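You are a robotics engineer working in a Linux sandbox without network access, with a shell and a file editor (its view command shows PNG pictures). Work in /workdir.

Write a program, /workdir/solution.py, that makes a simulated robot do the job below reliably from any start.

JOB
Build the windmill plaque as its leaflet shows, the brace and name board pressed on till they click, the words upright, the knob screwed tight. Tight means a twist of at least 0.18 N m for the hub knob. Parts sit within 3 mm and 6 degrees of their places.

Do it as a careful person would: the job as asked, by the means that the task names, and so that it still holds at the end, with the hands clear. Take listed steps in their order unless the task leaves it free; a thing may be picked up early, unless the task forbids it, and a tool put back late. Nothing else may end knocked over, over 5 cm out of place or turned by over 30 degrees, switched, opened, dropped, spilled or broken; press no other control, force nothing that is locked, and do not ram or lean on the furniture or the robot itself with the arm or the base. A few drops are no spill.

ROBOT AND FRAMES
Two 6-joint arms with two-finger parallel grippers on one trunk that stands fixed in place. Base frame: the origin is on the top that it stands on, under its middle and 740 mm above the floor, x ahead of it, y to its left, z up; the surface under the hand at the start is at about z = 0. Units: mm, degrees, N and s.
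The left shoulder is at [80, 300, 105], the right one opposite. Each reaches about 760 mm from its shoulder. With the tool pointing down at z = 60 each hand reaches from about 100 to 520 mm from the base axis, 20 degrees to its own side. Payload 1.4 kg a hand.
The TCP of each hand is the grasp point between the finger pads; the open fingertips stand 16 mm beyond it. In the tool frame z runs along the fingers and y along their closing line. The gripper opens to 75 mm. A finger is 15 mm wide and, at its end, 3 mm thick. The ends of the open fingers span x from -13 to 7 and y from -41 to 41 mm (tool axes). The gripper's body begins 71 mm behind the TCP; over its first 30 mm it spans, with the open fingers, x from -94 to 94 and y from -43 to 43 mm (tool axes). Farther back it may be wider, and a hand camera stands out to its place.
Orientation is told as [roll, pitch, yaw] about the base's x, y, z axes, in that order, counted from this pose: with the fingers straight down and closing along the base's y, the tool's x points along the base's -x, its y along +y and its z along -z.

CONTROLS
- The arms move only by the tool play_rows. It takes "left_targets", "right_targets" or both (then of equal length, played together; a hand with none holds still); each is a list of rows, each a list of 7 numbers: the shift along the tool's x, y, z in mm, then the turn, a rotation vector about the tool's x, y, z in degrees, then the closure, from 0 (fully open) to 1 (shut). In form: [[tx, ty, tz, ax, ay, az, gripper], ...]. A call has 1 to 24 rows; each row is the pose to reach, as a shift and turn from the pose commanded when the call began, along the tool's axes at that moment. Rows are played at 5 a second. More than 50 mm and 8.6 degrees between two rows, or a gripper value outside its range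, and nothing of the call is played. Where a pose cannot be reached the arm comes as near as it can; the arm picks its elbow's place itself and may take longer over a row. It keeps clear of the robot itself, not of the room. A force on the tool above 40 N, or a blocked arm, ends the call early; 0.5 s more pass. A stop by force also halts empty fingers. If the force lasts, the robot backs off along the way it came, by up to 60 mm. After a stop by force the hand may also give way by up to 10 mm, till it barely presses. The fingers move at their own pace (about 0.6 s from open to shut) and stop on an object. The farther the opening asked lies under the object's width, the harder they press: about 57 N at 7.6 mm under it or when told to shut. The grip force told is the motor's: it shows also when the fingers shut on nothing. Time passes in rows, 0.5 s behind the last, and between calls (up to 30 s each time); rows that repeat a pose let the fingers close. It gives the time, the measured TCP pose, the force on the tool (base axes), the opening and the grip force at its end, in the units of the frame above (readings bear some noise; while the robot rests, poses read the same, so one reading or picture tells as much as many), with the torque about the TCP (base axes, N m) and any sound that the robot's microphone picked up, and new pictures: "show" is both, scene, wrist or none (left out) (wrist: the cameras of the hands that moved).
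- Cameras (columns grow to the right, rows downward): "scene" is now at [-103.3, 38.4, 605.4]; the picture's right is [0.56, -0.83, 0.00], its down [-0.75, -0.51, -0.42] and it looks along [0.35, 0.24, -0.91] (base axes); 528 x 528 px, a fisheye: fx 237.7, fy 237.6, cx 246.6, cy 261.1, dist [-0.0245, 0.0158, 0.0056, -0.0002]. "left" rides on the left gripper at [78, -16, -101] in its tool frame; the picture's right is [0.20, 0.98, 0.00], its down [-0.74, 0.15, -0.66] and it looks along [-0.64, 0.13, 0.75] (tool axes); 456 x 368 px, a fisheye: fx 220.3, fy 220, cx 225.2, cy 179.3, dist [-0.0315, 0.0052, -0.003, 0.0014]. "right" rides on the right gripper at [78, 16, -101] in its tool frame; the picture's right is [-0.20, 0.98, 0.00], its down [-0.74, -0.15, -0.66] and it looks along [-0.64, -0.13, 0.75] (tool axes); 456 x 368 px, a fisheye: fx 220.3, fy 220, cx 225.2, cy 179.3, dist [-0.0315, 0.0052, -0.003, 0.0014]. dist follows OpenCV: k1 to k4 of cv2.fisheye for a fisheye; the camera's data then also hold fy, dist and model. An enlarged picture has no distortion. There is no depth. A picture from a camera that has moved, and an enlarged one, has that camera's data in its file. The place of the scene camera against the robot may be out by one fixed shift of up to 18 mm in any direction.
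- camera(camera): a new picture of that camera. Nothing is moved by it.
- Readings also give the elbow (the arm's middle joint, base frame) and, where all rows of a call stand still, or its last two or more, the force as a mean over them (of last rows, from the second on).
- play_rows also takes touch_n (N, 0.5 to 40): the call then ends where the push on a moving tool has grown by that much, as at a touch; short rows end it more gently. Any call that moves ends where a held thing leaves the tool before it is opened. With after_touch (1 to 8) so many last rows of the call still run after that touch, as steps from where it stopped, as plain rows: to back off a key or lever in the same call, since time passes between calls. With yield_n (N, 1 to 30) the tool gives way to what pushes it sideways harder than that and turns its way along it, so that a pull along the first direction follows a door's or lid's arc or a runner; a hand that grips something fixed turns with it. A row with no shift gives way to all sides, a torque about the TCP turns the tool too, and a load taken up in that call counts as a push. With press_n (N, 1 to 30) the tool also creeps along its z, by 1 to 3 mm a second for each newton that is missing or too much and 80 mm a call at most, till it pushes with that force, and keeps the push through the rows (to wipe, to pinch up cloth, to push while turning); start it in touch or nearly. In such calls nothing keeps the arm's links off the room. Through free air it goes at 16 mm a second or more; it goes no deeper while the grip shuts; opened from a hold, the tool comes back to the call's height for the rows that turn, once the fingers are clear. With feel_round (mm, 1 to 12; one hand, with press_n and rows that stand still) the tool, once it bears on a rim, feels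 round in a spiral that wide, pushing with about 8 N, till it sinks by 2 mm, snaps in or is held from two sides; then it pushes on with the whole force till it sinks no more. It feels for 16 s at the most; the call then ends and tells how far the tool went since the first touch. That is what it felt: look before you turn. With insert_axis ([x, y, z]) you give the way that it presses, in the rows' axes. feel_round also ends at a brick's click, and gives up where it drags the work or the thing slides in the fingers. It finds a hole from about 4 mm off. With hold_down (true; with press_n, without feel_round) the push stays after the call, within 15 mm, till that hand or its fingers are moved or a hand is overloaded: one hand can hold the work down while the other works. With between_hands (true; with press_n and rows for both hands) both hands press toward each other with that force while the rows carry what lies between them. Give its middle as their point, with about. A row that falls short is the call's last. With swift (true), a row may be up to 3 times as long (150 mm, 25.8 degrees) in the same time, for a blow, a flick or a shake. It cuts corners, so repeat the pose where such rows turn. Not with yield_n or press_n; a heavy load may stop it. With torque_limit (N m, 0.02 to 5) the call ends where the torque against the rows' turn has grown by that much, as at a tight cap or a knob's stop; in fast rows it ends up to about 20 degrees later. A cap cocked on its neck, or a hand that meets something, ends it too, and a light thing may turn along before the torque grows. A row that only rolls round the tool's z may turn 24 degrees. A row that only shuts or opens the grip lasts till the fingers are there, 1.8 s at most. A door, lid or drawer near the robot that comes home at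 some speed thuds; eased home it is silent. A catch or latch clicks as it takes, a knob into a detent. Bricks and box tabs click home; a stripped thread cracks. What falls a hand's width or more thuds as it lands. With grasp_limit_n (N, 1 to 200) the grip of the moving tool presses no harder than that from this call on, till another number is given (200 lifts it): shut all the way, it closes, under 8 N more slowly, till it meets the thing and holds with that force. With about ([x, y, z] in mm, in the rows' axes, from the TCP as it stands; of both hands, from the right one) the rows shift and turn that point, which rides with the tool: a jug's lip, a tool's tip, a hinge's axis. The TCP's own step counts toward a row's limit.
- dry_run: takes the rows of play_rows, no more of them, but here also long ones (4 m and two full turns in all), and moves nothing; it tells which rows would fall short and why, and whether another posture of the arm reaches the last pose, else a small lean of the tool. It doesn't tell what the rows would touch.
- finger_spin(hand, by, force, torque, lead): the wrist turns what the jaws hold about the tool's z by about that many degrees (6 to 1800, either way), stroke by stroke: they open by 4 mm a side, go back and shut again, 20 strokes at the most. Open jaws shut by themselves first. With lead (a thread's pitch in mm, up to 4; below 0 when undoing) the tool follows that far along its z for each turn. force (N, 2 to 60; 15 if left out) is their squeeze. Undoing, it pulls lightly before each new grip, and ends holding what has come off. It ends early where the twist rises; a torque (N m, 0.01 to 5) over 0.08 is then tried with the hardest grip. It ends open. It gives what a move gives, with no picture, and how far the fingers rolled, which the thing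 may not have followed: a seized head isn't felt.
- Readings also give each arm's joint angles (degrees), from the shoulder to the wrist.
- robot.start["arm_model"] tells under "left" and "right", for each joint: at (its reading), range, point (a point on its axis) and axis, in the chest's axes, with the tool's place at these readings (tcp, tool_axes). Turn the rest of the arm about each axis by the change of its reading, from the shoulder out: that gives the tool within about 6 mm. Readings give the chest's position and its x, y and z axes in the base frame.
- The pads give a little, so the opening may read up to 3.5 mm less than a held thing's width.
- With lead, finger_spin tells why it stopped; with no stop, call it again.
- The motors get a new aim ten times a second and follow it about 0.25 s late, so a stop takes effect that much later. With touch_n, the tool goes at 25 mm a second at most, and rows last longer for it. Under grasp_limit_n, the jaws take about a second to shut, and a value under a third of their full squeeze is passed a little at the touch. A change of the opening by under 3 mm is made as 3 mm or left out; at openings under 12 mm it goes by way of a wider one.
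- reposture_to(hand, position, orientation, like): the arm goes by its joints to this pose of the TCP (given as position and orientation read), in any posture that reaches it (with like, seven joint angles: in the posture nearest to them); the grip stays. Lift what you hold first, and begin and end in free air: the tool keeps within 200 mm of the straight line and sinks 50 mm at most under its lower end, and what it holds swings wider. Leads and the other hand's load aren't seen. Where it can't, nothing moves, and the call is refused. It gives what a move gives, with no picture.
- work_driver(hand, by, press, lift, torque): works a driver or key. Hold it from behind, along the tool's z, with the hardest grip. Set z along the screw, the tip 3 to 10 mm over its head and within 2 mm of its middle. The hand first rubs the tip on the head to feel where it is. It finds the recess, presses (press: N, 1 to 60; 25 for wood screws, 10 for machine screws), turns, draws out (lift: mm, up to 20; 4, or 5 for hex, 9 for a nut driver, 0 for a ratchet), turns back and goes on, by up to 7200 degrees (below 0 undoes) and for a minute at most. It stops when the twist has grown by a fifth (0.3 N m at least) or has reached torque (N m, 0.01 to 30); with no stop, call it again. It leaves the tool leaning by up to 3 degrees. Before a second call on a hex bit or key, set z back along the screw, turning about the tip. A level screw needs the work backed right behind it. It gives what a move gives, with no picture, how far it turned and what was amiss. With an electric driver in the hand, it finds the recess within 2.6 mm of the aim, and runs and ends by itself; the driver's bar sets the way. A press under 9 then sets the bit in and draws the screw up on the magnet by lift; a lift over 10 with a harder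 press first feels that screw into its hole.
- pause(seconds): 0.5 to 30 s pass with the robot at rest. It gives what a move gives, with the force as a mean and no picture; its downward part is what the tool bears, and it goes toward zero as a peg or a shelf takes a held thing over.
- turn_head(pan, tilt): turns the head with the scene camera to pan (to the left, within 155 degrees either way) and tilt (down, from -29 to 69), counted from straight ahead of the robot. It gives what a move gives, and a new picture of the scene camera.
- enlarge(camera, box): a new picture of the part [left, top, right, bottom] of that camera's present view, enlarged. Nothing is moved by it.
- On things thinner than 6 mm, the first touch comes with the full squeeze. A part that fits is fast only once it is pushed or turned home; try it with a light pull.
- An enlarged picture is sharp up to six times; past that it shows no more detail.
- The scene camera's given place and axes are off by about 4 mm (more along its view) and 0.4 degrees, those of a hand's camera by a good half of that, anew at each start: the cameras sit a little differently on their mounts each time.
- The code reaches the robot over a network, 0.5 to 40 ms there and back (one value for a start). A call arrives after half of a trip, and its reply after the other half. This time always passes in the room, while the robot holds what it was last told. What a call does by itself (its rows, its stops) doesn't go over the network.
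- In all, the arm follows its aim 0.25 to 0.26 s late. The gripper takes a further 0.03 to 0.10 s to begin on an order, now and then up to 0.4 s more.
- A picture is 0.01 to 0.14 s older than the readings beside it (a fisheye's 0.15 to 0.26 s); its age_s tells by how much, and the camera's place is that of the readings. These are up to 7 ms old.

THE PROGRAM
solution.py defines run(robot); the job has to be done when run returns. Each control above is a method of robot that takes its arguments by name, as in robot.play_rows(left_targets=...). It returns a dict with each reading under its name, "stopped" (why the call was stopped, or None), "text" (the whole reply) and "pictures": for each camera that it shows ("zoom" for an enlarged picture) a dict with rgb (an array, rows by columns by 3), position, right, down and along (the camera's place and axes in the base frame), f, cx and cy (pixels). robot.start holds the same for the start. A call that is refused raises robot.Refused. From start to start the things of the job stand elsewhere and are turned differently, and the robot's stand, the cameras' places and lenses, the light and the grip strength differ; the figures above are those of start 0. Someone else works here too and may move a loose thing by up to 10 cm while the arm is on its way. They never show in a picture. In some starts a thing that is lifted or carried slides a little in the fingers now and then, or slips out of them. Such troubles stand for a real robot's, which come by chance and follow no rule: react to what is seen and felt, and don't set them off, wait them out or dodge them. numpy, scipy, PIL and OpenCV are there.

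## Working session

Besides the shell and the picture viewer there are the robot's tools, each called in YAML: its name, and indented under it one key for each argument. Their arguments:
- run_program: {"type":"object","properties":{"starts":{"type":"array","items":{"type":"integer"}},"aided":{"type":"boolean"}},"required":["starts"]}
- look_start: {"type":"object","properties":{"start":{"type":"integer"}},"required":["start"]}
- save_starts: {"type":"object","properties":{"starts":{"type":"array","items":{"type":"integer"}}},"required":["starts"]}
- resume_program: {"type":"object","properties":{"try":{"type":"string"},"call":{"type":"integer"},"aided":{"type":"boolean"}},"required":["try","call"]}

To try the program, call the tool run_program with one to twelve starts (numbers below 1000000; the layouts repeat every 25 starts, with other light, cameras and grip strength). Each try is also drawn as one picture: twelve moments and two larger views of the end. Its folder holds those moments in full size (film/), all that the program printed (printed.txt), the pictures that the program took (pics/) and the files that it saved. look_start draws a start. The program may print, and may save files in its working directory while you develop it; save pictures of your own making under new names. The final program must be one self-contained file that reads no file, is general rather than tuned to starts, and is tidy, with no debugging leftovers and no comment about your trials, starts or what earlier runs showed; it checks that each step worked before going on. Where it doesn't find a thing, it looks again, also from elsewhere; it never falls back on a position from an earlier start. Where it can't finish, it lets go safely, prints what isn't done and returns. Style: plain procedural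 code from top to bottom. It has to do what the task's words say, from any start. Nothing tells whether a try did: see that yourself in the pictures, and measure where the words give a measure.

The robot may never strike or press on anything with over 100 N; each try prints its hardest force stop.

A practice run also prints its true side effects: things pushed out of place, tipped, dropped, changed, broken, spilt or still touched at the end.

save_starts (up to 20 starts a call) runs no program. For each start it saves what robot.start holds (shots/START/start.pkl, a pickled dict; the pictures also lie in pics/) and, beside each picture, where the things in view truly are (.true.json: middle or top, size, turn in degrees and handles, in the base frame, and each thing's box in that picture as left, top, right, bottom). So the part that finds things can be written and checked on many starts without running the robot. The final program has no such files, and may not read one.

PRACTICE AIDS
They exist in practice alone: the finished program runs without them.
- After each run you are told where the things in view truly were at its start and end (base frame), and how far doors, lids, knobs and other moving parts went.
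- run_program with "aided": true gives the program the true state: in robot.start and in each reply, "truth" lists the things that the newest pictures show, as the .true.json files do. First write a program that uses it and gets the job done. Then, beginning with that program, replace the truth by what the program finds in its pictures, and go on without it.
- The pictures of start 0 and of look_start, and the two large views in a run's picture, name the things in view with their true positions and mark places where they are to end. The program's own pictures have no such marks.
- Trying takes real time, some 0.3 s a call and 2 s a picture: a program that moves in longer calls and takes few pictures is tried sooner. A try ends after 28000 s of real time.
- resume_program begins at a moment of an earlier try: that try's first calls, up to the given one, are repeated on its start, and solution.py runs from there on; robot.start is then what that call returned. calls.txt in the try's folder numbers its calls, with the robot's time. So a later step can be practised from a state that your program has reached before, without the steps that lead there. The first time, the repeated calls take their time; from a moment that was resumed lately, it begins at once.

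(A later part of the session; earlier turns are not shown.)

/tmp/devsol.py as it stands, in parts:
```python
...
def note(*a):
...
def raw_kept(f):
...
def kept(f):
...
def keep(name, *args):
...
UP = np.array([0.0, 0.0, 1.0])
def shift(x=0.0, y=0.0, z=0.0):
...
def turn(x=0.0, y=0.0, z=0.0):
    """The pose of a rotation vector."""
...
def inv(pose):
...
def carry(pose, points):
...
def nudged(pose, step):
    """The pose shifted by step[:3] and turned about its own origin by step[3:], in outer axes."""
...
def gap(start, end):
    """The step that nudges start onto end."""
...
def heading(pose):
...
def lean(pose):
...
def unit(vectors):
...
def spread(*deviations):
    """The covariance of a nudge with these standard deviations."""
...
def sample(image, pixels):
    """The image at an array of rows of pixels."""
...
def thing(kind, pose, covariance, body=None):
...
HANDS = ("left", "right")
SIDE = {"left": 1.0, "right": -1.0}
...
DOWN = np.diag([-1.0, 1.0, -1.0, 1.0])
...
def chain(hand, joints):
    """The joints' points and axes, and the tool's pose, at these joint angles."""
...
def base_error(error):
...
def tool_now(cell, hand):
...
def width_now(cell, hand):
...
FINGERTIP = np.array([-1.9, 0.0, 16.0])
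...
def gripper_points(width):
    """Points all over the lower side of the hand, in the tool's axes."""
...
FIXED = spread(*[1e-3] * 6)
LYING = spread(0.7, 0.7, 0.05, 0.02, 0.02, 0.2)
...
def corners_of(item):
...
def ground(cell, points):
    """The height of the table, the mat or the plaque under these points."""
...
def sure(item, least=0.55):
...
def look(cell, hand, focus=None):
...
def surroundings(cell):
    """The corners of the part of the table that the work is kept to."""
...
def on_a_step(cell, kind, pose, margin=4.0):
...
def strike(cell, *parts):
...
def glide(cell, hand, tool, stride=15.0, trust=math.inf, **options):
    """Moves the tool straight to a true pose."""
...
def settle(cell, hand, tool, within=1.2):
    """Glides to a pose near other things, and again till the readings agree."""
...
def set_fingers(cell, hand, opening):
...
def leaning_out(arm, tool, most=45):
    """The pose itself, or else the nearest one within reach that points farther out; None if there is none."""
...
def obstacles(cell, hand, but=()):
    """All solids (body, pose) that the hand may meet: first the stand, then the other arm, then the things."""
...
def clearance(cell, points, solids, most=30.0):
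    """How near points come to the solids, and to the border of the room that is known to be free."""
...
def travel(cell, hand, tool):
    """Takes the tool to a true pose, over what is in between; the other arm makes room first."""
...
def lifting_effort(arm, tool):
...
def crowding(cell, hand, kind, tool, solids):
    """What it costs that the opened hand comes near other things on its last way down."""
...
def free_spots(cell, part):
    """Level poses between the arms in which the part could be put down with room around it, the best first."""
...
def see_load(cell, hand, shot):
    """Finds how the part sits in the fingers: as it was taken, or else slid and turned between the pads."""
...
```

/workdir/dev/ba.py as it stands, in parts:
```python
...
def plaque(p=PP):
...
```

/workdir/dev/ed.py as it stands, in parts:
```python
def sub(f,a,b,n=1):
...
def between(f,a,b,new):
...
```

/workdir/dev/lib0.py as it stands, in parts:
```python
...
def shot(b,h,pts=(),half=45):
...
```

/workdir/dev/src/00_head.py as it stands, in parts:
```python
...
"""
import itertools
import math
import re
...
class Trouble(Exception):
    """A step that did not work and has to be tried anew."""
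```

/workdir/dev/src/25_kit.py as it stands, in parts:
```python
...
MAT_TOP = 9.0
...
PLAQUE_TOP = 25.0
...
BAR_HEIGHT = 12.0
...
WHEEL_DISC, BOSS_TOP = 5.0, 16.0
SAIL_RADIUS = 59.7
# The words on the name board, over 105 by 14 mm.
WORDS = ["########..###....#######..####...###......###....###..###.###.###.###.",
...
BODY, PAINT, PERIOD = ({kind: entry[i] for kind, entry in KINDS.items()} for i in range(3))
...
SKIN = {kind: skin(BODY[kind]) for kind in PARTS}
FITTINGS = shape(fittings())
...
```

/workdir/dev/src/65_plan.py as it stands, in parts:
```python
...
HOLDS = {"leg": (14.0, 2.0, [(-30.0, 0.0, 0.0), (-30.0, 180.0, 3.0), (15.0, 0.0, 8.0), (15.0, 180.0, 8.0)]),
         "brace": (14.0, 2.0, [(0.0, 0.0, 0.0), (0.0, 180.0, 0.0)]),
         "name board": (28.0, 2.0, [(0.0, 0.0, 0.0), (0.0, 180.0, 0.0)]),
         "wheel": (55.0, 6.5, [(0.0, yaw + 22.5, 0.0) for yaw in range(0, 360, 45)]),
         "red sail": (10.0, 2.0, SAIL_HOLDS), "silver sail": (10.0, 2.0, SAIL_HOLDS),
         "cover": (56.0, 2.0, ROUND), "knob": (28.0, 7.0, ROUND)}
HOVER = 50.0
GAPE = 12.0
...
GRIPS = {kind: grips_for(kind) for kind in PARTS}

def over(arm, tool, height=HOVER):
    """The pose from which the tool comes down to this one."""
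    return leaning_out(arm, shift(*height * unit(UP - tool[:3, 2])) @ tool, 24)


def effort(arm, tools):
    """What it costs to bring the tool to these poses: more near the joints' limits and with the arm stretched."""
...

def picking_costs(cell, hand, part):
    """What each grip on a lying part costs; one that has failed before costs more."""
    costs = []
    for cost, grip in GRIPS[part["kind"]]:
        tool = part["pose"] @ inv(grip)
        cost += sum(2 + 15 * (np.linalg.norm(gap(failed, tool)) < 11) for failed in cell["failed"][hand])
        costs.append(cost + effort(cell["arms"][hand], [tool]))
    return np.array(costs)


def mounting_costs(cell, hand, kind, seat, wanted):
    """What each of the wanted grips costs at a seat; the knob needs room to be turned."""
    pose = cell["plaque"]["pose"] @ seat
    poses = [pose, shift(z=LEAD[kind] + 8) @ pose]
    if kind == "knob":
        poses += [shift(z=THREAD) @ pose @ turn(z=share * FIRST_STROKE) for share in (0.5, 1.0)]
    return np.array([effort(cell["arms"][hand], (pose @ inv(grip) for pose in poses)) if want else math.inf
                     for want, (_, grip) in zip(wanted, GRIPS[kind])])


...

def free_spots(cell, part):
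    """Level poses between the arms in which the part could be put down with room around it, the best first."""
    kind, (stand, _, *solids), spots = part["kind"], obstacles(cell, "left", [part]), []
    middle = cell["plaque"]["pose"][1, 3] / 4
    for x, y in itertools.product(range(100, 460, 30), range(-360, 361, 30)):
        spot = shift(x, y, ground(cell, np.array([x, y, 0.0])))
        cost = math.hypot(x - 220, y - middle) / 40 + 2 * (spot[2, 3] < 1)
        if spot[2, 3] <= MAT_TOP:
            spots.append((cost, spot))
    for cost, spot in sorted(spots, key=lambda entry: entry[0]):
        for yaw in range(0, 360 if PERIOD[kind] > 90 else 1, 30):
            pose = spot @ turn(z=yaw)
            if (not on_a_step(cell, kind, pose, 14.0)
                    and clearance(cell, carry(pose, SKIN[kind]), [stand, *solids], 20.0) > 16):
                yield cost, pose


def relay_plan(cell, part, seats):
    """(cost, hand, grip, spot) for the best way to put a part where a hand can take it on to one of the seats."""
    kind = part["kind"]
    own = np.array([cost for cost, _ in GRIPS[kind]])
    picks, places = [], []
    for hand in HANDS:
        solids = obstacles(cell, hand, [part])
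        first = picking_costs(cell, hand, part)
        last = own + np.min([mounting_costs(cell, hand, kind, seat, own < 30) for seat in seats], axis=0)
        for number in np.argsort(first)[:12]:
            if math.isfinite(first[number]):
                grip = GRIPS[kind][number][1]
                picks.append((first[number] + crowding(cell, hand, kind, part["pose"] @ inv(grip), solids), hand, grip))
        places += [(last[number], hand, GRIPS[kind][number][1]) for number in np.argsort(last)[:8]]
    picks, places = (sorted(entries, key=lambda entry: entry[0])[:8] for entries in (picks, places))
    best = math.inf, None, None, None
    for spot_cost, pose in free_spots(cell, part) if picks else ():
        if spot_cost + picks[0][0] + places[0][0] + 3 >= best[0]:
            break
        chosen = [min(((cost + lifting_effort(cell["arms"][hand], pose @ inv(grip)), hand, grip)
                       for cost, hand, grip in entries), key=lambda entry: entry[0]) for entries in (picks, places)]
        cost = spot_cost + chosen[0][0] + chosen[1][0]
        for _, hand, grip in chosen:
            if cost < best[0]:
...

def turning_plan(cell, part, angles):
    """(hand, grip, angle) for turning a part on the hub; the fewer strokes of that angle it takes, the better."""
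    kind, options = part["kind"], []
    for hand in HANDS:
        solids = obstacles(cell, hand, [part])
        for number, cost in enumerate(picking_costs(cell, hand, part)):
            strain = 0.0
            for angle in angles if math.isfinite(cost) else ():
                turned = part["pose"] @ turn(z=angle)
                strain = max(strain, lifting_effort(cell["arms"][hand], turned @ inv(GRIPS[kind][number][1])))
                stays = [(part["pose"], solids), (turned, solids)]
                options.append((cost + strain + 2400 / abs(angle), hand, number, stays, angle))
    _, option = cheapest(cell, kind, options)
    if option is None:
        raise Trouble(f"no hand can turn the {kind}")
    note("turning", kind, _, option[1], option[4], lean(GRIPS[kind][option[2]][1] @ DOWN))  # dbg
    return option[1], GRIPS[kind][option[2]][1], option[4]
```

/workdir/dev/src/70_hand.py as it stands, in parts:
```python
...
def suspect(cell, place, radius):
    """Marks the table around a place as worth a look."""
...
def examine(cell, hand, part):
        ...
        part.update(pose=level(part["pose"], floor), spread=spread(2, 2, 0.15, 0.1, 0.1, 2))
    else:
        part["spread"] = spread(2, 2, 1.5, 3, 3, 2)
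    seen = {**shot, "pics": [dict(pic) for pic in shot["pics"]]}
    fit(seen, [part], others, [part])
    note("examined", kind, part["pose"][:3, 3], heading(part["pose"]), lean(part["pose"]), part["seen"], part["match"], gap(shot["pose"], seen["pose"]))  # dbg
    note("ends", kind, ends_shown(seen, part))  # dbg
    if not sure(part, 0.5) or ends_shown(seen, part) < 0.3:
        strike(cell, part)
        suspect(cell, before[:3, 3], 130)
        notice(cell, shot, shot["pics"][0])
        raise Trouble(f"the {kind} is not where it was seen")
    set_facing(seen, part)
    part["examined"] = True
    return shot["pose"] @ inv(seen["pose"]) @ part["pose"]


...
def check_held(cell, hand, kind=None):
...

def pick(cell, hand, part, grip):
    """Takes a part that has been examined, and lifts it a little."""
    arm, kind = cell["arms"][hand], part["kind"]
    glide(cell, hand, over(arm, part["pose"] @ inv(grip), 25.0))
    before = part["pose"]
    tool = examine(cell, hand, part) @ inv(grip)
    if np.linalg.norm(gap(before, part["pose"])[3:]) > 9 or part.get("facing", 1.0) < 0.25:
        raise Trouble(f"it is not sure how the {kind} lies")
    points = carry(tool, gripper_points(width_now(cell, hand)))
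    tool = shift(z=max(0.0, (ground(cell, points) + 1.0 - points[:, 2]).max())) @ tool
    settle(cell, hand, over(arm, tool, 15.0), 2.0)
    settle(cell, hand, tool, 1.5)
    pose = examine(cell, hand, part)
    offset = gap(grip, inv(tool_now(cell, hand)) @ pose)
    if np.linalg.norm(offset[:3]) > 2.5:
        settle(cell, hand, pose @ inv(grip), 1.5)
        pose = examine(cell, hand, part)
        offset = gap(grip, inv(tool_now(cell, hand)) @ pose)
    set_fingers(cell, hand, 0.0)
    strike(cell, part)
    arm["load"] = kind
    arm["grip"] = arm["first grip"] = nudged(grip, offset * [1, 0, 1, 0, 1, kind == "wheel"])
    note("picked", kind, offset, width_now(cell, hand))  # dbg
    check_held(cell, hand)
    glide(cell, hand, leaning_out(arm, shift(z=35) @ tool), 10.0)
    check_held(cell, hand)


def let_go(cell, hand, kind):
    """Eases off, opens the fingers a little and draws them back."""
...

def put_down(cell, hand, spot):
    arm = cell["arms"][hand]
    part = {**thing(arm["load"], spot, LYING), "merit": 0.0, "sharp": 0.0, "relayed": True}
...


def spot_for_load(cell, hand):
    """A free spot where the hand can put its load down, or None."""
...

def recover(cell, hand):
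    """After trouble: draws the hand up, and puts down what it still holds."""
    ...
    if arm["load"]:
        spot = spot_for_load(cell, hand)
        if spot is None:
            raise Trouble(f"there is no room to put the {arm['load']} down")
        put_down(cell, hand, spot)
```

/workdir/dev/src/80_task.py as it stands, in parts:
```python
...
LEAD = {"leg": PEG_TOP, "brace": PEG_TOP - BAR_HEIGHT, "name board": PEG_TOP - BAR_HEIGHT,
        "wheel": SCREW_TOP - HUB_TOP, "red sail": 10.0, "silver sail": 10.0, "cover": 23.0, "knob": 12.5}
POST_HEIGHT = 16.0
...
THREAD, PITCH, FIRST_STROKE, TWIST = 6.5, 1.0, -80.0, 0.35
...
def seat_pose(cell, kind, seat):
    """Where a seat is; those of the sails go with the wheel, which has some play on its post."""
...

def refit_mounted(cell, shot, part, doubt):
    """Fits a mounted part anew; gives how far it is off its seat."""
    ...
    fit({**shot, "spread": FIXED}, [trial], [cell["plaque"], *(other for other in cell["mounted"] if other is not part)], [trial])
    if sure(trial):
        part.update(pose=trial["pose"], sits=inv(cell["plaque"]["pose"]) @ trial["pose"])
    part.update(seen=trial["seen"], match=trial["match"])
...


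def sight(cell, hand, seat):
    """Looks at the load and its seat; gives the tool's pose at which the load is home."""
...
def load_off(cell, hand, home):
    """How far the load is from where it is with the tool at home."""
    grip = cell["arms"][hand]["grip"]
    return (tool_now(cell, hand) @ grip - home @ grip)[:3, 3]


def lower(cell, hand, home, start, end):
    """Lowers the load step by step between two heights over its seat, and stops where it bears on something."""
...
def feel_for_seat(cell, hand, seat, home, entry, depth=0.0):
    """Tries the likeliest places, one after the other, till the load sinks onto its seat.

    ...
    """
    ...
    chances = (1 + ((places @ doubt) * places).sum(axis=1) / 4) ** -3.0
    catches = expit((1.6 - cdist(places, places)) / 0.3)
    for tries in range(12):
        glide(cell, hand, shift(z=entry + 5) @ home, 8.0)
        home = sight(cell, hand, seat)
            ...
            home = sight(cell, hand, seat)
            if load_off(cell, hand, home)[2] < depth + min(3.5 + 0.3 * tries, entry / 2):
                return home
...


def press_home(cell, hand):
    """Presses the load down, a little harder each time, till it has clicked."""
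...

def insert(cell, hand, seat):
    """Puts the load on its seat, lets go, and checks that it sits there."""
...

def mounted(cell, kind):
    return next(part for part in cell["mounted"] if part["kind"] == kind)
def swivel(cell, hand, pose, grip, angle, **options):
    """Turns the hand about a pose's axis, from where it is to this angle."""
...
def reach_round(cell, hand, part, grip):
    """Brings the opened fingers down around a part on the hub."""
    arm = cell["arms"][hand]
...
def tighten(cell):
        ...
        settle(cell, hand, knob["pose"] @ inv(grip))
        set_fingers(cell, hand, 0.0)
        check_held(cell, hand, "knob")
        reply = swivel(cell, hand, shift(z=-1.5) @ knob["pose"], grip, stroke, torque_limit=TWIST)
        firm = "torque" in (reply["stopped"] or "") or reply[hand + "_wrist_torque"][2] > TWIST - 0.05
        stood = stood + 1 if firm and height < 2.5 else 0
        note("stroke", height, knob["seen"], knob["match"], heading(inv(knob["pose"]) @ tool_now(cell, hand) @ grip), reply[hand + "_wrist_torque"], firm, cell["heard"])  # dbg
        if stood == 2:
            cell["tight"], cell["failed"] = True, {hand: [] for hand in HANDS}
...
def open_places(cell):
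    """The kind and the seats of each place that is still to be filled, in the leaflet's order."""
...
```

View /workdir/pics/m1.png

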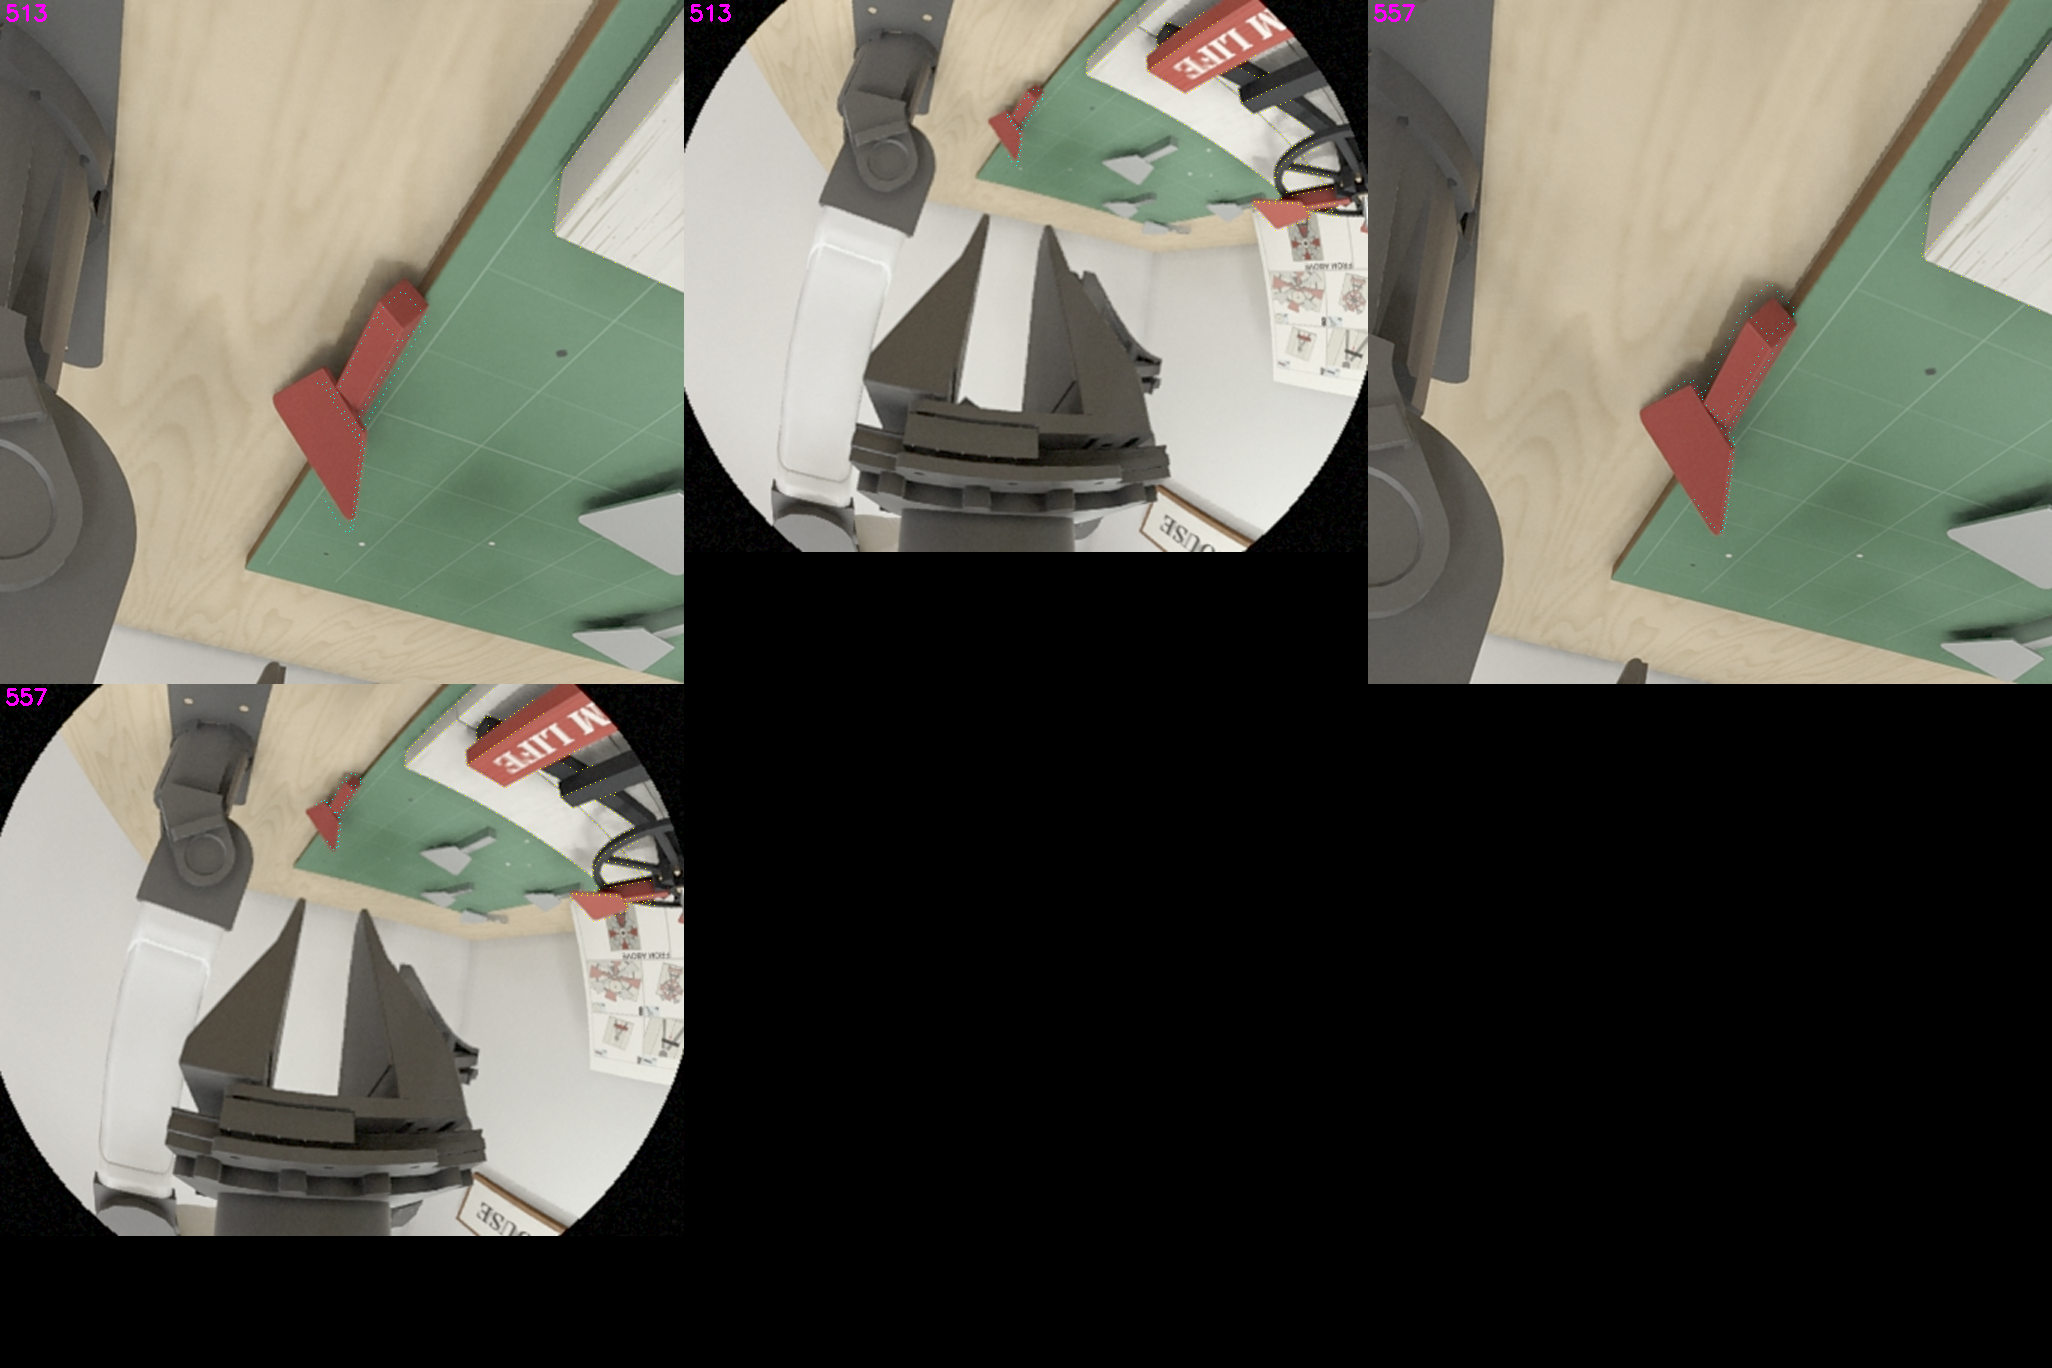

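View /workdir/pics/m.png

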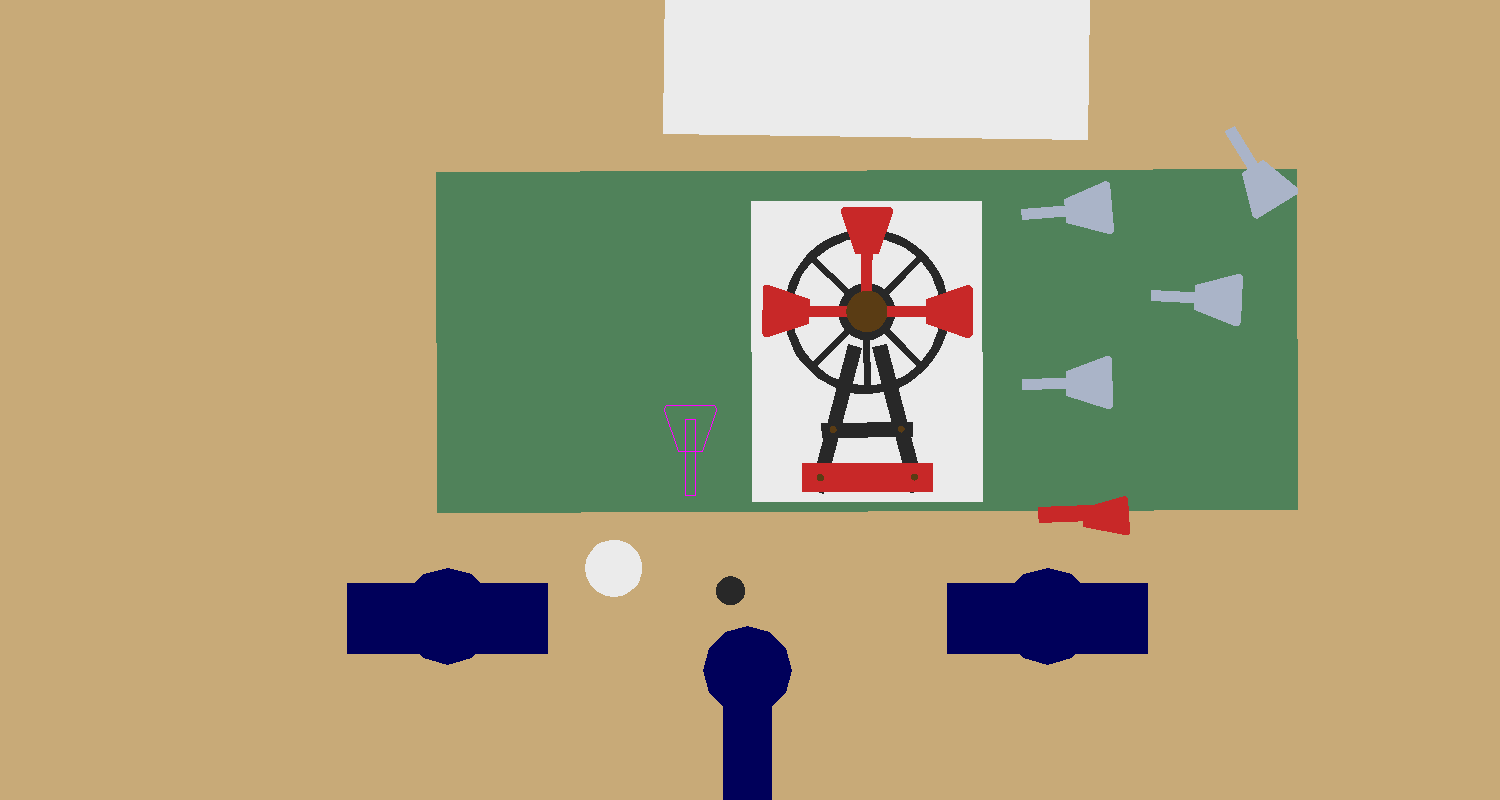

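```bash
cd /workdir/dev && ./lg 034_start13 587 622; ./lg 034_start11 880 896; cat > g5.py <<'P'
from env import *
import env
env.permitted=lambda *a:True
for run in ('034_start11','034_start13'):
    f=sorted(glob.glob('../runs/%s/keep/*see_load*'%run))[-1]
    (cell,shot),_=kept(f);hand=shot['hand'];arm=cell['arms'][hand]
    see_load(cell,hand,shot)
    print(run,f,gap(DOWN,inv(arm['grip'])),inv(arm['grip']))
    solids=obstacles(cell,hand)
    r=[]
    for _,spot in free_spots(cell,{'kind':arm['load']}):
        tool=spot@inv(arm['grip']);e=lifting_effort(arm,tool)
        if e<1e9: r.append((crowding(cell,hand,arm['load'],tool,solids),e,*spot[:3,3]))
    print(len(r),np.array(sorted(r)[:5]))
P
python3 g5.py; grep -h "picked" ../runs/03*/log.txt ../runs/029*/log.txt| awk '{print $3,$4,$NF}' | sed 's/\[.* / /' | sort | uniq -c
```

```text
[587] picked red sail [0.95 -0.06 -1. -0.14 0.35 0.1 ] 9.20
[591] load red sail [(246, 0.92)] [0.46 0.29 -0.46 -0.4 0.2 0.04]
[591] wheel [-0.08 0.17 0.71 0.02 -0.07 0.83] 569 0.68
[591] off seat [-2.91 -0.31 31.86 -0.46 1.03 -0.81]
[594] load red sail [(253, 0.91)] [0.31 0.16 -0.41 -0.14 -0.02 0.15]
[594] wheel [-0.63 0.04 0.65 0.04 -0.25 0.64] 626 0.62
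[594] off seat [0.17 0.13 17.16 -0.25 0.05 -0.26]
[598] try [0. 0.] [-0.55 -0.11]
[601] stirred [-2.33 -0.44 11.37] [-2.4, 0.0, 18.8]
[605] load red sail [(256, 0.82)] [0.16 0.28 1.57 -0.09 -6.59 0.76]
[605] wheel [0. 0. 0. 0. 0. 0.64] 621 0.35
[605] off seat [-2.33 0.34 12.22 0.16 -6.18 -0.51]
[609] try [1. 0.] [-1.29 -0.39]
[612] stirred [-4.77 -0.64 11.06] [-1.2, -1.0, 18.7]
[616] load red sail [(257, 0.29), (270, 0.64)] [2.91 0.21 -2.45 5.5 -18.52 0.86]
[616] wheel [0. 0. 0. 0. 0. 0.64] 648 0.36
[616] off seat [-7.17 -0.21 16.9 -5.3 -10.96 -0.49]
[620] TROUBLE the right arm does not get there
[621] TROUBLE there is no room to put the red sail down
[622] TROUBLE there is no room to put the red sail down
[882] stirred [0.06 -0.02 10.48] [2.8, 2.4, 17.7]
[886] load red sail [(37, 0.45), (37, 0.57)] [0.95 0.28 -0.8 2.18 0.82 -1.66]
[886] wheel [-0.3 -0.38 0.41 0.02 -0.02 0.39] 1001 0.69
[886] off seat [-0.62 -3.97 14.44 -0.69 -2.64 1.64]
[890] try [-1.5 2.5] [-0.13 0.74]
[893] stirred [-0.17 -1.23 10.56] [4.0, -0.5, 17.4]
[894] TROUBLE the red sail does not go onto its seat
[895] TROUBLE there is no room to put the red sail down
[896] TROUBLE there is no room to put the red sail down
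034_start11 ../runs/034_start11/keep/0886_0297_see_load.pkl [-23.57  -0.83  14.26   8.36 -13.08  -5.38] [[ -0.97   0.08   0.23 -23.57]
 [  0.11   0.99   0.13  -0.83]
 [ -0.22   0.15  -0.96  14.26]
 [  0.     0.     0.     1.  ]]
143 [[    inf    0.04  250.   -120.      9.  ]
 [    inf    0.06  250.   -150.      9.  ]
 [    inf    0.07  220.    -90.      9.  ]
 [    inf    0.08  430.    330.      9.  ]
 [    inf    0.08  400.    330.      9.  ]]
034_start13 ../runs/034_start13/keep/0616_0192_see_load.pkl [ -18.6     0.85   10.7     9.63   -8.33 -178.11] [[  0.99   0.02   0.11 -18.6 ]
 [  0.03  -1.    -0.09   0.85]
 [  0.11   0.09  -0.99  10.7 ]
 [  0.     0.     0.     1.  ]]
177 [[    inf    0.01  130.    -90.      0.  ]
 [    inf    0.04  130.   -120.      0.  ]
 [    inf    0.05  280.   -300.      9.  ]
 [    inf    0.05  130.    -60.      0.  ]
 [    inf    0.05  100.   -120.      0.  ]]
      1 brace  13.00
      3 brace  13.10
      6 brace  13.20
      5 brace  13.30
      1 cover  53.80
      3 cover  54.00
      2 cover  54.10
      2 cover  54.30
      2 cover  54.40
      2 cover  54.50
      3 knob  26.50
      5 knob  26.60
      1 knob  26.70
      2 knob  26.90
      7 leg  12.80
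     12 leg  12.90
     10 leg  13.00
      3 leg  13.10
      3 name board 27.00
      2 name board 27.10
     13 name board 27.20
      3 name board 27.30
      2 name board 27.40
      1 name board 27.50
      1 red sail 11.30
      8 red sail 9.00
     11 red sail 9.10
     42 red sail 9.20
      7 red sail 9.30
      3 silver sail 9.00
      9 silver sail 9.10
     26 silver sail 9.20
      6 silver sail 9.30
      1 wheel  53.40
      1 wheel  53.50
      9 wheel  53.60
      1 wheel  53.70
      2 wheel  53.80
```

```bash
cd /workdir/dev && cat > g6.py <<'P'
from env import *
for run in sorted(glob.glob('../runs/029*')+glob.glob('../runs/03*')):
    last=None
    for f in sorted(glob.glob(run+'/keep/*see_load*')):
        (cell,shot),_=raw_kept(f);hand=shot['hand'];arm=cell['arms'][hand]
        g=arm['first grip']
        tip=math.degrees(math.asin(g[1,2]))
        key=(arm['load'],len(cell['mounted']),round(tip))
        if abs(tip)>3 and key!=last: print(run[8:],f.split('/')[-1][:4],arm['load'],'tip %.1f'%tip,'w',cell['reading'][hand+'_width'],'x %.0f'%inv(g)[0,3])
        last=key
P
python3 g6.py; grep -h -A6 "picked red sail.* 11.30" ../runs/03*/log.txt ../runs/029*/log.txt | head; grep -l "picked red sail.* 11.30" ../runs/0*/log.txt
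```

```text
030_start3 0251 name board tip 7.0 w 27.5 x 2
030_start4 0318 red sail tip -6.8 w 11.1 x -23
030_start4 0322 red sail tip -20.7 w 11.1 x -16
034_start11 0712 red sail tip -4.1 w 9.2 x -17
034_start11 0851 red sail tip 3.3 w 9.2 x -24
034_start11 0867 red sail tip 6.4 w 9.2 x -24
[314] picked red sail [-2.22 -1.   -0.06 -0.53  0.3   1.47] 11.30
[315] lag right [ 0.38  0.17 -1.14  0.14 -0.16 -0.28] 0
[315] route right 1 12.31 11.31
[316] lag right [ 1.15 -1.31 -0.19 -0.18 -0.23  0.2 ] 0
[318] register 1 [(85, np.float64(0.76)), (158, np.float64(0.95))]
[318] camera right [0.45 1.79 0.19 0.01 0.09 0.15] plaque 231 0.93
[318] load red sail [(47, np.float64(0.09)), (66, np.float64(0.91))] [  3.78   1.55  -1.2  -15.13  -8.26   2.39]
../runs/030_start4/log.txt
```

```bash
cd /workdir/dev && cp -r src old/src_0250 && cat ed.py && cat > /tmp/e.py <<'P'
import sys; sys.path.insert(0,'/workdir/dev')
from ed import *
sub('00_head.py','import itertools\n','import contextlib\nimport itertools\n')

# ---- planning
sub('65_plan.py','''def over(arm, tool, height=HOVER):''','''def upright_grips(part):
    """More (cost, grip) for a bar or a sail that has rolled over an edge: the fingers stand more upright than it."""
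    roll = math.degrees(math.asin(part["pose"][2, 1]))
    if PERIOD[part["kind"]] < 180 or abs(roll) < 12:
        return []
    middle = shift(z=BAR_HEIGHT / 2)
    return [(cost + 15 + 15 * share, grip @ middle @ turn(x=share * roll) @ inv(middle))
            for share in (0.5, 0.75, 1.0) for cost, grip in GRIPS[part["kind"]] if abs(grip[1, 2]) < 0.01]


def off_the_ground(cell, tool, opening):
    """The pose, raised as far as the fingers need."""
    points = carry(tool, gripper_points(opening))
    return shift(z=max(0.0, (ground(cell, points) + 1.0 - points[:, 2]).max())) @ tool


def over(arm, tool, height=HOVER):''')
between('65_plan.py','def picking_costs(','def mounting_costs(','''def picking_costs(cell, hand, part, grips=None):
    """What each grip on a lying part costs; one that has failed before costs more."""
    costs = []
    for cost, grip in grips or GRIPS[part["kind"]]:
        tool = part["pose"] @ inv(grip)
        cost += sum(2 + 15 * (np.linalg.norm(gap(failed, tool)) < 11) for failed in cell["failed"][hand])
        costs.append(cost + effort(cell["arms"][hand], [tool]))
    return np.array(costs)


''')
between('65_plan.py','def free_spots(','def turning_plan(','''def free_spots(cell, part):
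    """(cost, pose) of the level poses in which the part could be put down with room around it, the best first.

    The best are on the mat between the arms, where the cameras have shown that nothing lies.
    """
    kind, (stand, _, plaque, *solids), spots = part["kind"], obstacles(cell, "left", [part]), []
    low, middle = surroundings(cell)[0], cell["plaque"]["pose"][1, 3] / 4
    unseen_there = cv2.blur(np.minimum(sum(cell["unseen"].values()), 1.0), (25, 25))
    for x, y in itertools.product(range(100, 490, 30), range(-540, 541, 30)):
        z = float(ground(cell, np.array([x, y, 0.0])))
        cost = math.hypot(x - 220, y - middle) / 40
        if z == PLAQUE_TOP:
            spots.append((cost + 6 + 20 * (PAINT[kind] == "white"), shift(x, y, z), (FITTINGS, plaque[1])))
        elif z == MAT_TOP or abs(y) <= 360:
            cost += 2 * (z < 1) + 6 * sample(unseen_there, [[(np.array([x, y]) - low)[::-1] / 3]]).item()
            spots.append((cost, shift(x, y, z), plaque))
    for number, (cost, spot, fixtures) in enumerate(sorted(spots, key=lambda entry: entry[0])):
        for yaw in range(15 * (number % 2), 360 if PERIOD[kind] > 90 else 16, 30):
            pose = spot @ turn(z=yaw)
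            if (not on_a_step(cell, kind, pose, 14.0)
                    and clearance(cell, carry(pose, SKIN[kind]), [stand, fixtures, *solids], 20.0) > 16):
                yield cost, pose


def relay_plan(cell, part, seats):
    """(cost, hand, grip, spot) for the best way to put a part where a hand can take it on to one of the seats."""
    kind, grips = part["kind"], GRIPS[part["kind"]] + upright_grips(part)
    own = np.array([cost for cost, _ in GRIPS[kind]])
    picks, places = [], []
    for hand in HANDS:
        solids, found = obstacles(cell, hand, [part]), []
        first = picking_costs(cell, hand, part, grips)
        for number in np.argsort(first)[:np.isfinite(first).sum()]:
            grip = grips[number][1]
            cost = first[number] + crowding(cell, hand, kind, part["pose"] @ inv(grip), solids)
            found += [(cost, hand, grip)] * math.isfinite(cost)
            if len(found) == 6:
                break
        picks += found
        last = own + np.min([mounting_costs(cell, hand, kind, seat, own < 30) for seat in seats], axis=0)
        places += [(last[number], hand, GRIPS[kind][number][1]) for number in np.argsort(last)[:8]]
    picks, places = (sorted(entries, key=lambda entry: entry[0])[:8] for entries in (picks, places))
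    best = math.inf, None, None, None
    for spot_cost, pose in free_spots(cell, part) if picks else ():
        if spot_cost + picks[0][0] + places[0][0] + 3 >= best[0]:
            break
        chosen = [min(((cost + lifting_effort(cell["arms"][hand], pose @ inv(grip)), hand, grip)
                       for cost, hand, grip in entries), key=lambda entry: entry[0]) for entries in (picks, places)]
        cost = spot_cost + chosen[0][0] + chosen[1][0]
        for _, hand, grip in chosen:
            if cost < best[0]:
                cost += spot_crowding(cell, hand, part, pose, grip)
        if cost < best[0]:
            best = cost, chosen[0][1], chosen[0][2], pose
    return best


def spot_crowding(cell, hand, part, spot, grip):
    tool = off_the_ground(cell, spot @ inv(grip), HOLDS[part["kind"]][0] + GAPE)
    return crowding(cell, hand, part["kind"], tool, obstacles(cell, hand, [part]))


''')

# ---- handling
sub('70_hand.py','''def pick(cell, hand, part, grip):''','''def squeeze(cell, hand, kind, grip):
    """Shuts the fingers on a part. One that stood askew turns flat against the pads, as far as the opening tells."""
    set_fingers(cell, hand, 0.0)
    askew = math.degrees(math.asin(grip[1, 2]))
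    left = np.clip(10 * (width_now(cell, hand) - HOLDS[kind][0] + 0.8), 0, abs(askew))
    pads, axis = shift(*FINGERTIP - 4 * UP), unit(np.cross([0, 1, 0], grip[:3, 2]))
    arm = cell["arms"][hand]
    arm["load"] = kind
    arm["grip"] = arm["first grip"] = pads @ turn(*(askew - math.copysign(left, askew)) * axis) @ inv(pads) @ grip
    check_held(cell, hand)


def pick(cell, hand, part, grip):''')
sub('70_hand.py','''    points = carry(tool, gripper_points(width_now(cell, hand)))
    tool = shift(z=max(0.0, (ground(cell, points) + 1.0 - points[:, 2]).max())) @ tool
''','''    tool = off_the_ground(cell, tool, width_now(cell, hand))
''')
sub('70_hand.py','''        settle(cell, hand, pose @ inv(grip), 1.5)
''','''        settle(cell, hand, off_the_ground(cell, pose @ inv(grip), width_now(cell, hand)), 1.5)
''')
sub('70_hand.py','''    set_fingers(cell, hand, 0.0)
    strike(cell, part)
    arm["load"] = kind
    arm["grip"] = arm["first grip"] = nudged(grip, offset * [1, 0, 1, 0, 1, kind == "wheel"])
    note("picked", kind, offset, width_now(cell, hand))  # dbg
    check_held(cell, hand)
''','''    strike(cell, part)
    squeeze(cell, hand, kind, nudged(grip, offset * [1, 0, 1, 0, 1, kind == "wheel"]))
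    note("picked", kind, offset, width_now(cell, hand), grip[1, 2], arm["grip"][1, 2])  # dbg
''')
between('70_hand.py','def put_down(','def recover(','''def spot_for_load(cell, hand, planned):
    """A free spot where the hand can put its load down: the planned one, if that will do."""
    arm, part, best = cell["arms"][hand], {"kind": cell["arms"][hand]["load"]}, (math.inf, None)
    for cost, spot in itertools.chain([(-15.0, spot) for spot in planned], free_spots(cell, part)):
        if cost + 15 >= best[0]:
            break
        cost += lifting_effort(arm, spot @ inv(arm["grip"]))
        if cost < best[0]:
            cost += spot_crowding(cell, hand, part, spot, arm["grip"])
        if cost < best[0]:
            best = cost, spot
    if best[1] is None:
        raise Trouble(f"there is no room to put the {arm['load']} down")
    return best[1]


def put_down(cell, hand, *planned):
    arm, kind = cell["arms"][hand], cell["arms"][hand]["load"]
    spot = spot_for_load(cell, hand, planned)
    note("put down", kind, spot[:3, 3], heading(spot), any(spot is other for other in planned))  # dbg
    travel(cell, hand, over(arm, spot @ inv(arm["grip"]), 30.0))
    check_held(cell, hand)
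    with contextlib.suppress(Trouble):
        see_load(cell, hand, look(cell, hand))
    tool = off_the_ground(cell, spot @ inv(arm["grip"]), HOLDS[kind][0] + GAPE)
    with contextlib.suppress(Trouble):
        settle(cell, hand, shift(z=8) @ tool, 2.0)
    glide(cell, hand, shift(z=-1.0) @ tool, 5.0, 0.0)
    cell["loose"].append({**thing(kind, spot, LYING), "merit": 0.0, "sharp": 0.0, "relayed": True})
    arm["load"] = None
    let_go(cell, hand, kind)


''')
sub('70_hand.py','''        spot = spot_for_load(cell, hand)
        if spot is None:
            raise Trouble(f"there is no room to put the {arm['load']} down")
        put_down(cell, hand, spot)
''','''        put_down(cell, hand)
''')

# ---- seating
sub('80_task.py','''    if sure(trial):
        part.update(pose''','''    if sure(trial, least):
        part.update(pose''')
sub('80_task.py','def refit_mounted(cell, shot, part, doubt):','def refit_mounted(cell, shot, part, doubt, least=0.55):')
sub('80_task.py','''    """How far the load is from where it is with the tool at home."""
    grip = cell["arms"][hand]["grip"]
    return (tool_now(cell, hand) @ grip - home @ grip)[:3, 3]
''','''    """How far the load is from where it is with the tool at home; of a sail, its hole counts."""
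    arm = cell["arms"][hand]
    point = arm["grip"] @ shift(SAIL_HOLE * ("sail" in arm["load"]))
    return (tool_now(cell, hand) @ point - home @ point)[:3, 3]
''')
sub('25_kit.py','SAIL_RADIUS = 59.7\n','SAIL_RADIUS, SAIL_HOLE = 59.7, -37.7\n')
sub('80_task.py','''    catches = expit((1.6 - cdist(places, places)) / 0.3)
''','''    catches = expit((1.6 - cdist(places, places)) / 0.3)
    allowed = 2.0 if "sail" in cell["arms"][hand]["load"] else 3.5
''')
sub('80_task.py','min(3.5 + 0.3 * tries, entry / 2)','min(allowed + 0.4 * tries, entry / 2)')
between('80_task.py','def insert(','def mounted(','''def sits_right(cell, hand, part, depth):
    """Looks at a part that the hand has just left on its seat; raises Trouble if it is not there."""
    shot = look(cell, hand, corners_of(part))
    keep("verify", cell, shot, part)  # dbg
    for doubt, least in ((spread(1.5, 1.5, 1.0, 2, 2, 2), 0.55), (spread(4, 4, 3, 5, 5, 6), 0.65), (LYING, 0.4)):
        off = refit_mounted(cell, shot, part, doubt, least) - [0, 0, depth, 0, 0, 0]
        note("verify", part["kind"], part["seen"], part["match"], off)  # dbg
        if sure(part, least) or "snap" in cell["heard"]:
            return "snap" in cell["heard"] or np.abs(off[[0, 1, 2, 5]] / [2.8, 2.8, 2.5, 4.5]).max() < 1 and math.hypot(*off[3:5]) < 2.5
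    cell["mounted"].pop()
    suspect(cell, part["pose"][:3, 3], 150)
    raise Trouble(f"the {part['kind']} has not stayed on its seat")


def insert(cell, hand, seat):
    """Puts the load on its seat and lets go. If it does not sit right then, the hand takes it again and tries anew."""
    arm, kind = cell["arms"][hand], cell["arms"][hand]["load"]
    entry, grip, depth = LEAD[kind], arm["grip"], THREAD * (kind == "knob")
    travel(cell, hand, leaning_out(arm, shift(z=entry + 22) @ seat_pose(cell, kind, seat) @ inv(grip)))
    home = sight(cell, hand, seat)
    keep("insert", cell, hand, seat)  # dbg
    if kind == "wheel":
        settle(cell, hand, shift(z=entry + 4) @ home, 1.5)
        home, entry = sight(cell, hand, seat), POST_HEIGHT
        settle(cell, hand, shift(z=LEAD[kind] + 2) @ home)
        lower(cell, hand, home, LEAD[kind] + 2, LEAD[kind] - 10)
    for _ in range(3):
        cell["heard"] = ""
        feel_for_seat(cell, hand, seat, home, entry, depth)
        if kind in ("brace", "name board"):
            press_home(cell, hand)
        part = {**thing(kind, shift(z=depth) @ seat_pose(cell, kind, seat), FIXED), "seat": seat}
        part["sits"] = inv(cell["plaque"]["pose"]) @ part["pose"]
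        cell["mounted"].append(part)
        arm["load"] = None
        if kind == "knob":
            swivel(cell, hand, shift(z=-2.5) @ part["pose"], arm["grip"], FIRST_STROKE)
        let_go(cell, hand, kind)
        if sits_right(cell, hand, part, depth):
            return
        note("AGAIN", kind)  # dbg
        reach_round(cell, hand, part, grip)
        cell["mounted"].pop()
        squeeze(cell, hand, kind, grip)
        home = seat_pose(cell, kind, seat) @ inv(grip)
    raise Trouble(f"the {kind} does not sit right")


''')
sub('80_task.py','"""Brings the opened fingers down around a part on the hub."""','"""Brings the opened fingers down around a mounted part."""')
P
python3 /tmp/e.py && cd /workdir && python3 dev/build.py && cd dev && python3 g4.py 034_start15 513 'red sail' && python3 g4.py 034_start10 61 leg
```

```text
def sub(f,a,b,n=1):
    f='/workdir/dev/src/'+f;s=open(f).read();assert s.count(a)>=1,(f,a);open(f,'w').write(s.replace(a,b) if n==0 else s.replace(a,b,n))
def between(f,a,b,new):
    f='/workdir/dev/src/'+f;s=open(f).read();i=s.index(a);j=s.index(b,i) if b else len(s);open(f,'w').write(s[:i]+new+s[j:])
2411 linesTraceback (most recent call last):
  File "/workdir/dev/g4.py", line 24, in <module>
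    t=time.time();spots=list(free_spots(cell,part));print(len(spots),time.time()-t)
                        ~~~~^^^^^^^^^^^^^^^^^^^^^^^
  File "/tmp/devsol.py", line 1602, in free_spots
    cost += 2 * (z < 1) + 6 * sample(unseen_there, [[(np.array([x, y]) - low)[::-1] / 3]]).item()
                              ~~~~~~^^^^^^^^^^^^^^^^^^^^^^^^^^^^^^^^^^^^^^^^^^^^^^^^^^^^^^
  File "/tmp/devsol.py", line 458, in sample
    if not pixels.size:
           ^^^^^^^^^^^
AttributeError: 'list' object has no attribute 'size'
```

```bash
cd /workdir/dev && cat > /tmp/e.py <<'P'
import sys; sys.path.insert(0,'/workdir/dev')
from ed import *
sub('65_plan.py','sample(unseen_there, [[(np.array([x, y]) - low)[::-1] / 3]]).item()','sample(unseen_there, np.array([[[y, x] - low[::-1]]]) / 3).item()')
sub('80_task.py','''        if sure(part, least) or "snap" in cell["heard"]:
            return "snap" in cell["heard"] or np.abs(off[[0, 1, 2, 5]] / [2.8, 2.8, 2.5, 4.5]).max() < 1 and math.hypot(*off[3:5]) < 2.5
''','''        if "snap" in cell["heard"]:
            return True
        if sure(part, least):
            return np.abs(off[:3]).max() < 2.7 and math.hypot(*off[3:5]) < 2.5 and abs(off[5]) < 4.5
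''')
P
python3 /tmp/e.py && cd /workdir && python3 dev/build.py && cd dev && cat > g7.py <<'P'
from env import *
import env
# emulate the robot's refusal: the gripper's bulk has to keep clear of the arm's own foot
def perm(cell,hand,tool,*a):
    if tool[0,3]>270: return True
    pts=carry(tool,gripper_points(22));foot=base_error(cell['arms'][hand]['error'])[:2,3]+[60,300*SIDE[hand]]
    low=pts[pts[:,2]<190]
    return np.linalg.norm(low[:,:2]-foot,axis=1).min()>float(os.environ.get('R',62))
env.permitted=perm
run,call,kind=sys.argv[1],int(sys.argv[2]),sys.argv[3]
f=sorted(glob.glob('../runs/%s/keep/%04d_*advance*'%(run,call)))[0]
(cell,),_=kept(f)
seats=[seat for k,ss in open_places(cell) if k==kind for seat in ss]
for part in cell['loose']:
    if part['kind']!=kind: continue
    t=time.time();r=relay_plan(cell,part,seats);print(part['pose'][:3,3],lean(part['pose']),r[:2],time.time()-t, None if r[3] is None else (r[3][:3,3],heading(r[3]),'tool z',(part['pose']@inv(r[2]))[:3,2],'askew',math.degrees(math.asin(r[2][1,2]))))
P
python3 g7.py 034_start15 513 'red sail'; R=75 python3 g7.py 034_start15 513 'red sail';  python3 g7.py 034_start10 61 leg; python3 g7.py 034_start13 507 'red sail'; python3 g7.py 034_start11 506 'red sail'
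```

```text
2413 lines
[ 190.28 -333.57    6.95] 33.37636684302593 (inf, None) 0.2110755443572998 None
[ 190.28 -333.57    6.95] 33.37636684302593 (inf, None) 0.2248673439025879 None
[421.09 330.62   9.  ] 0.0016768147016320454 (np.float64(17.78604109460123), 'left') 0.5919058322906494 (array([370., 390.,   9.]), 119.99999999999999, 'tool z', array([-0., -0., -1.]), 'askew', 0.0)Traceback (most recent call last):
  File "/workdir/dev/g7.py", line 11, in <module>
    f=sorted(glob.glob('../runs/%s/keep/%04d_*advance*'%(run,call)))[0]
      ~~~~~~~~~~~~~~~~~~~~~~~~~~~~~~~~~~~~~~~~~~~~~~~~~~~~~~~~~~~~~~^^^
IndexError: list index out of range
Traceback (most recent call last):
  File "/workdir/dev/g7.py", line 11, in <module>
    f=sorted(glob.glob('../runs/%s/keep/%04d_*advance*'%(run,call)))[0]
      ~~~~~~~~~~~~~~~~~~~~~~~~~~~~~~~~~~~~~~~~~~~~~~~~~~~~~~~~~~~~~~^^^
IndexError: list index out of range
```

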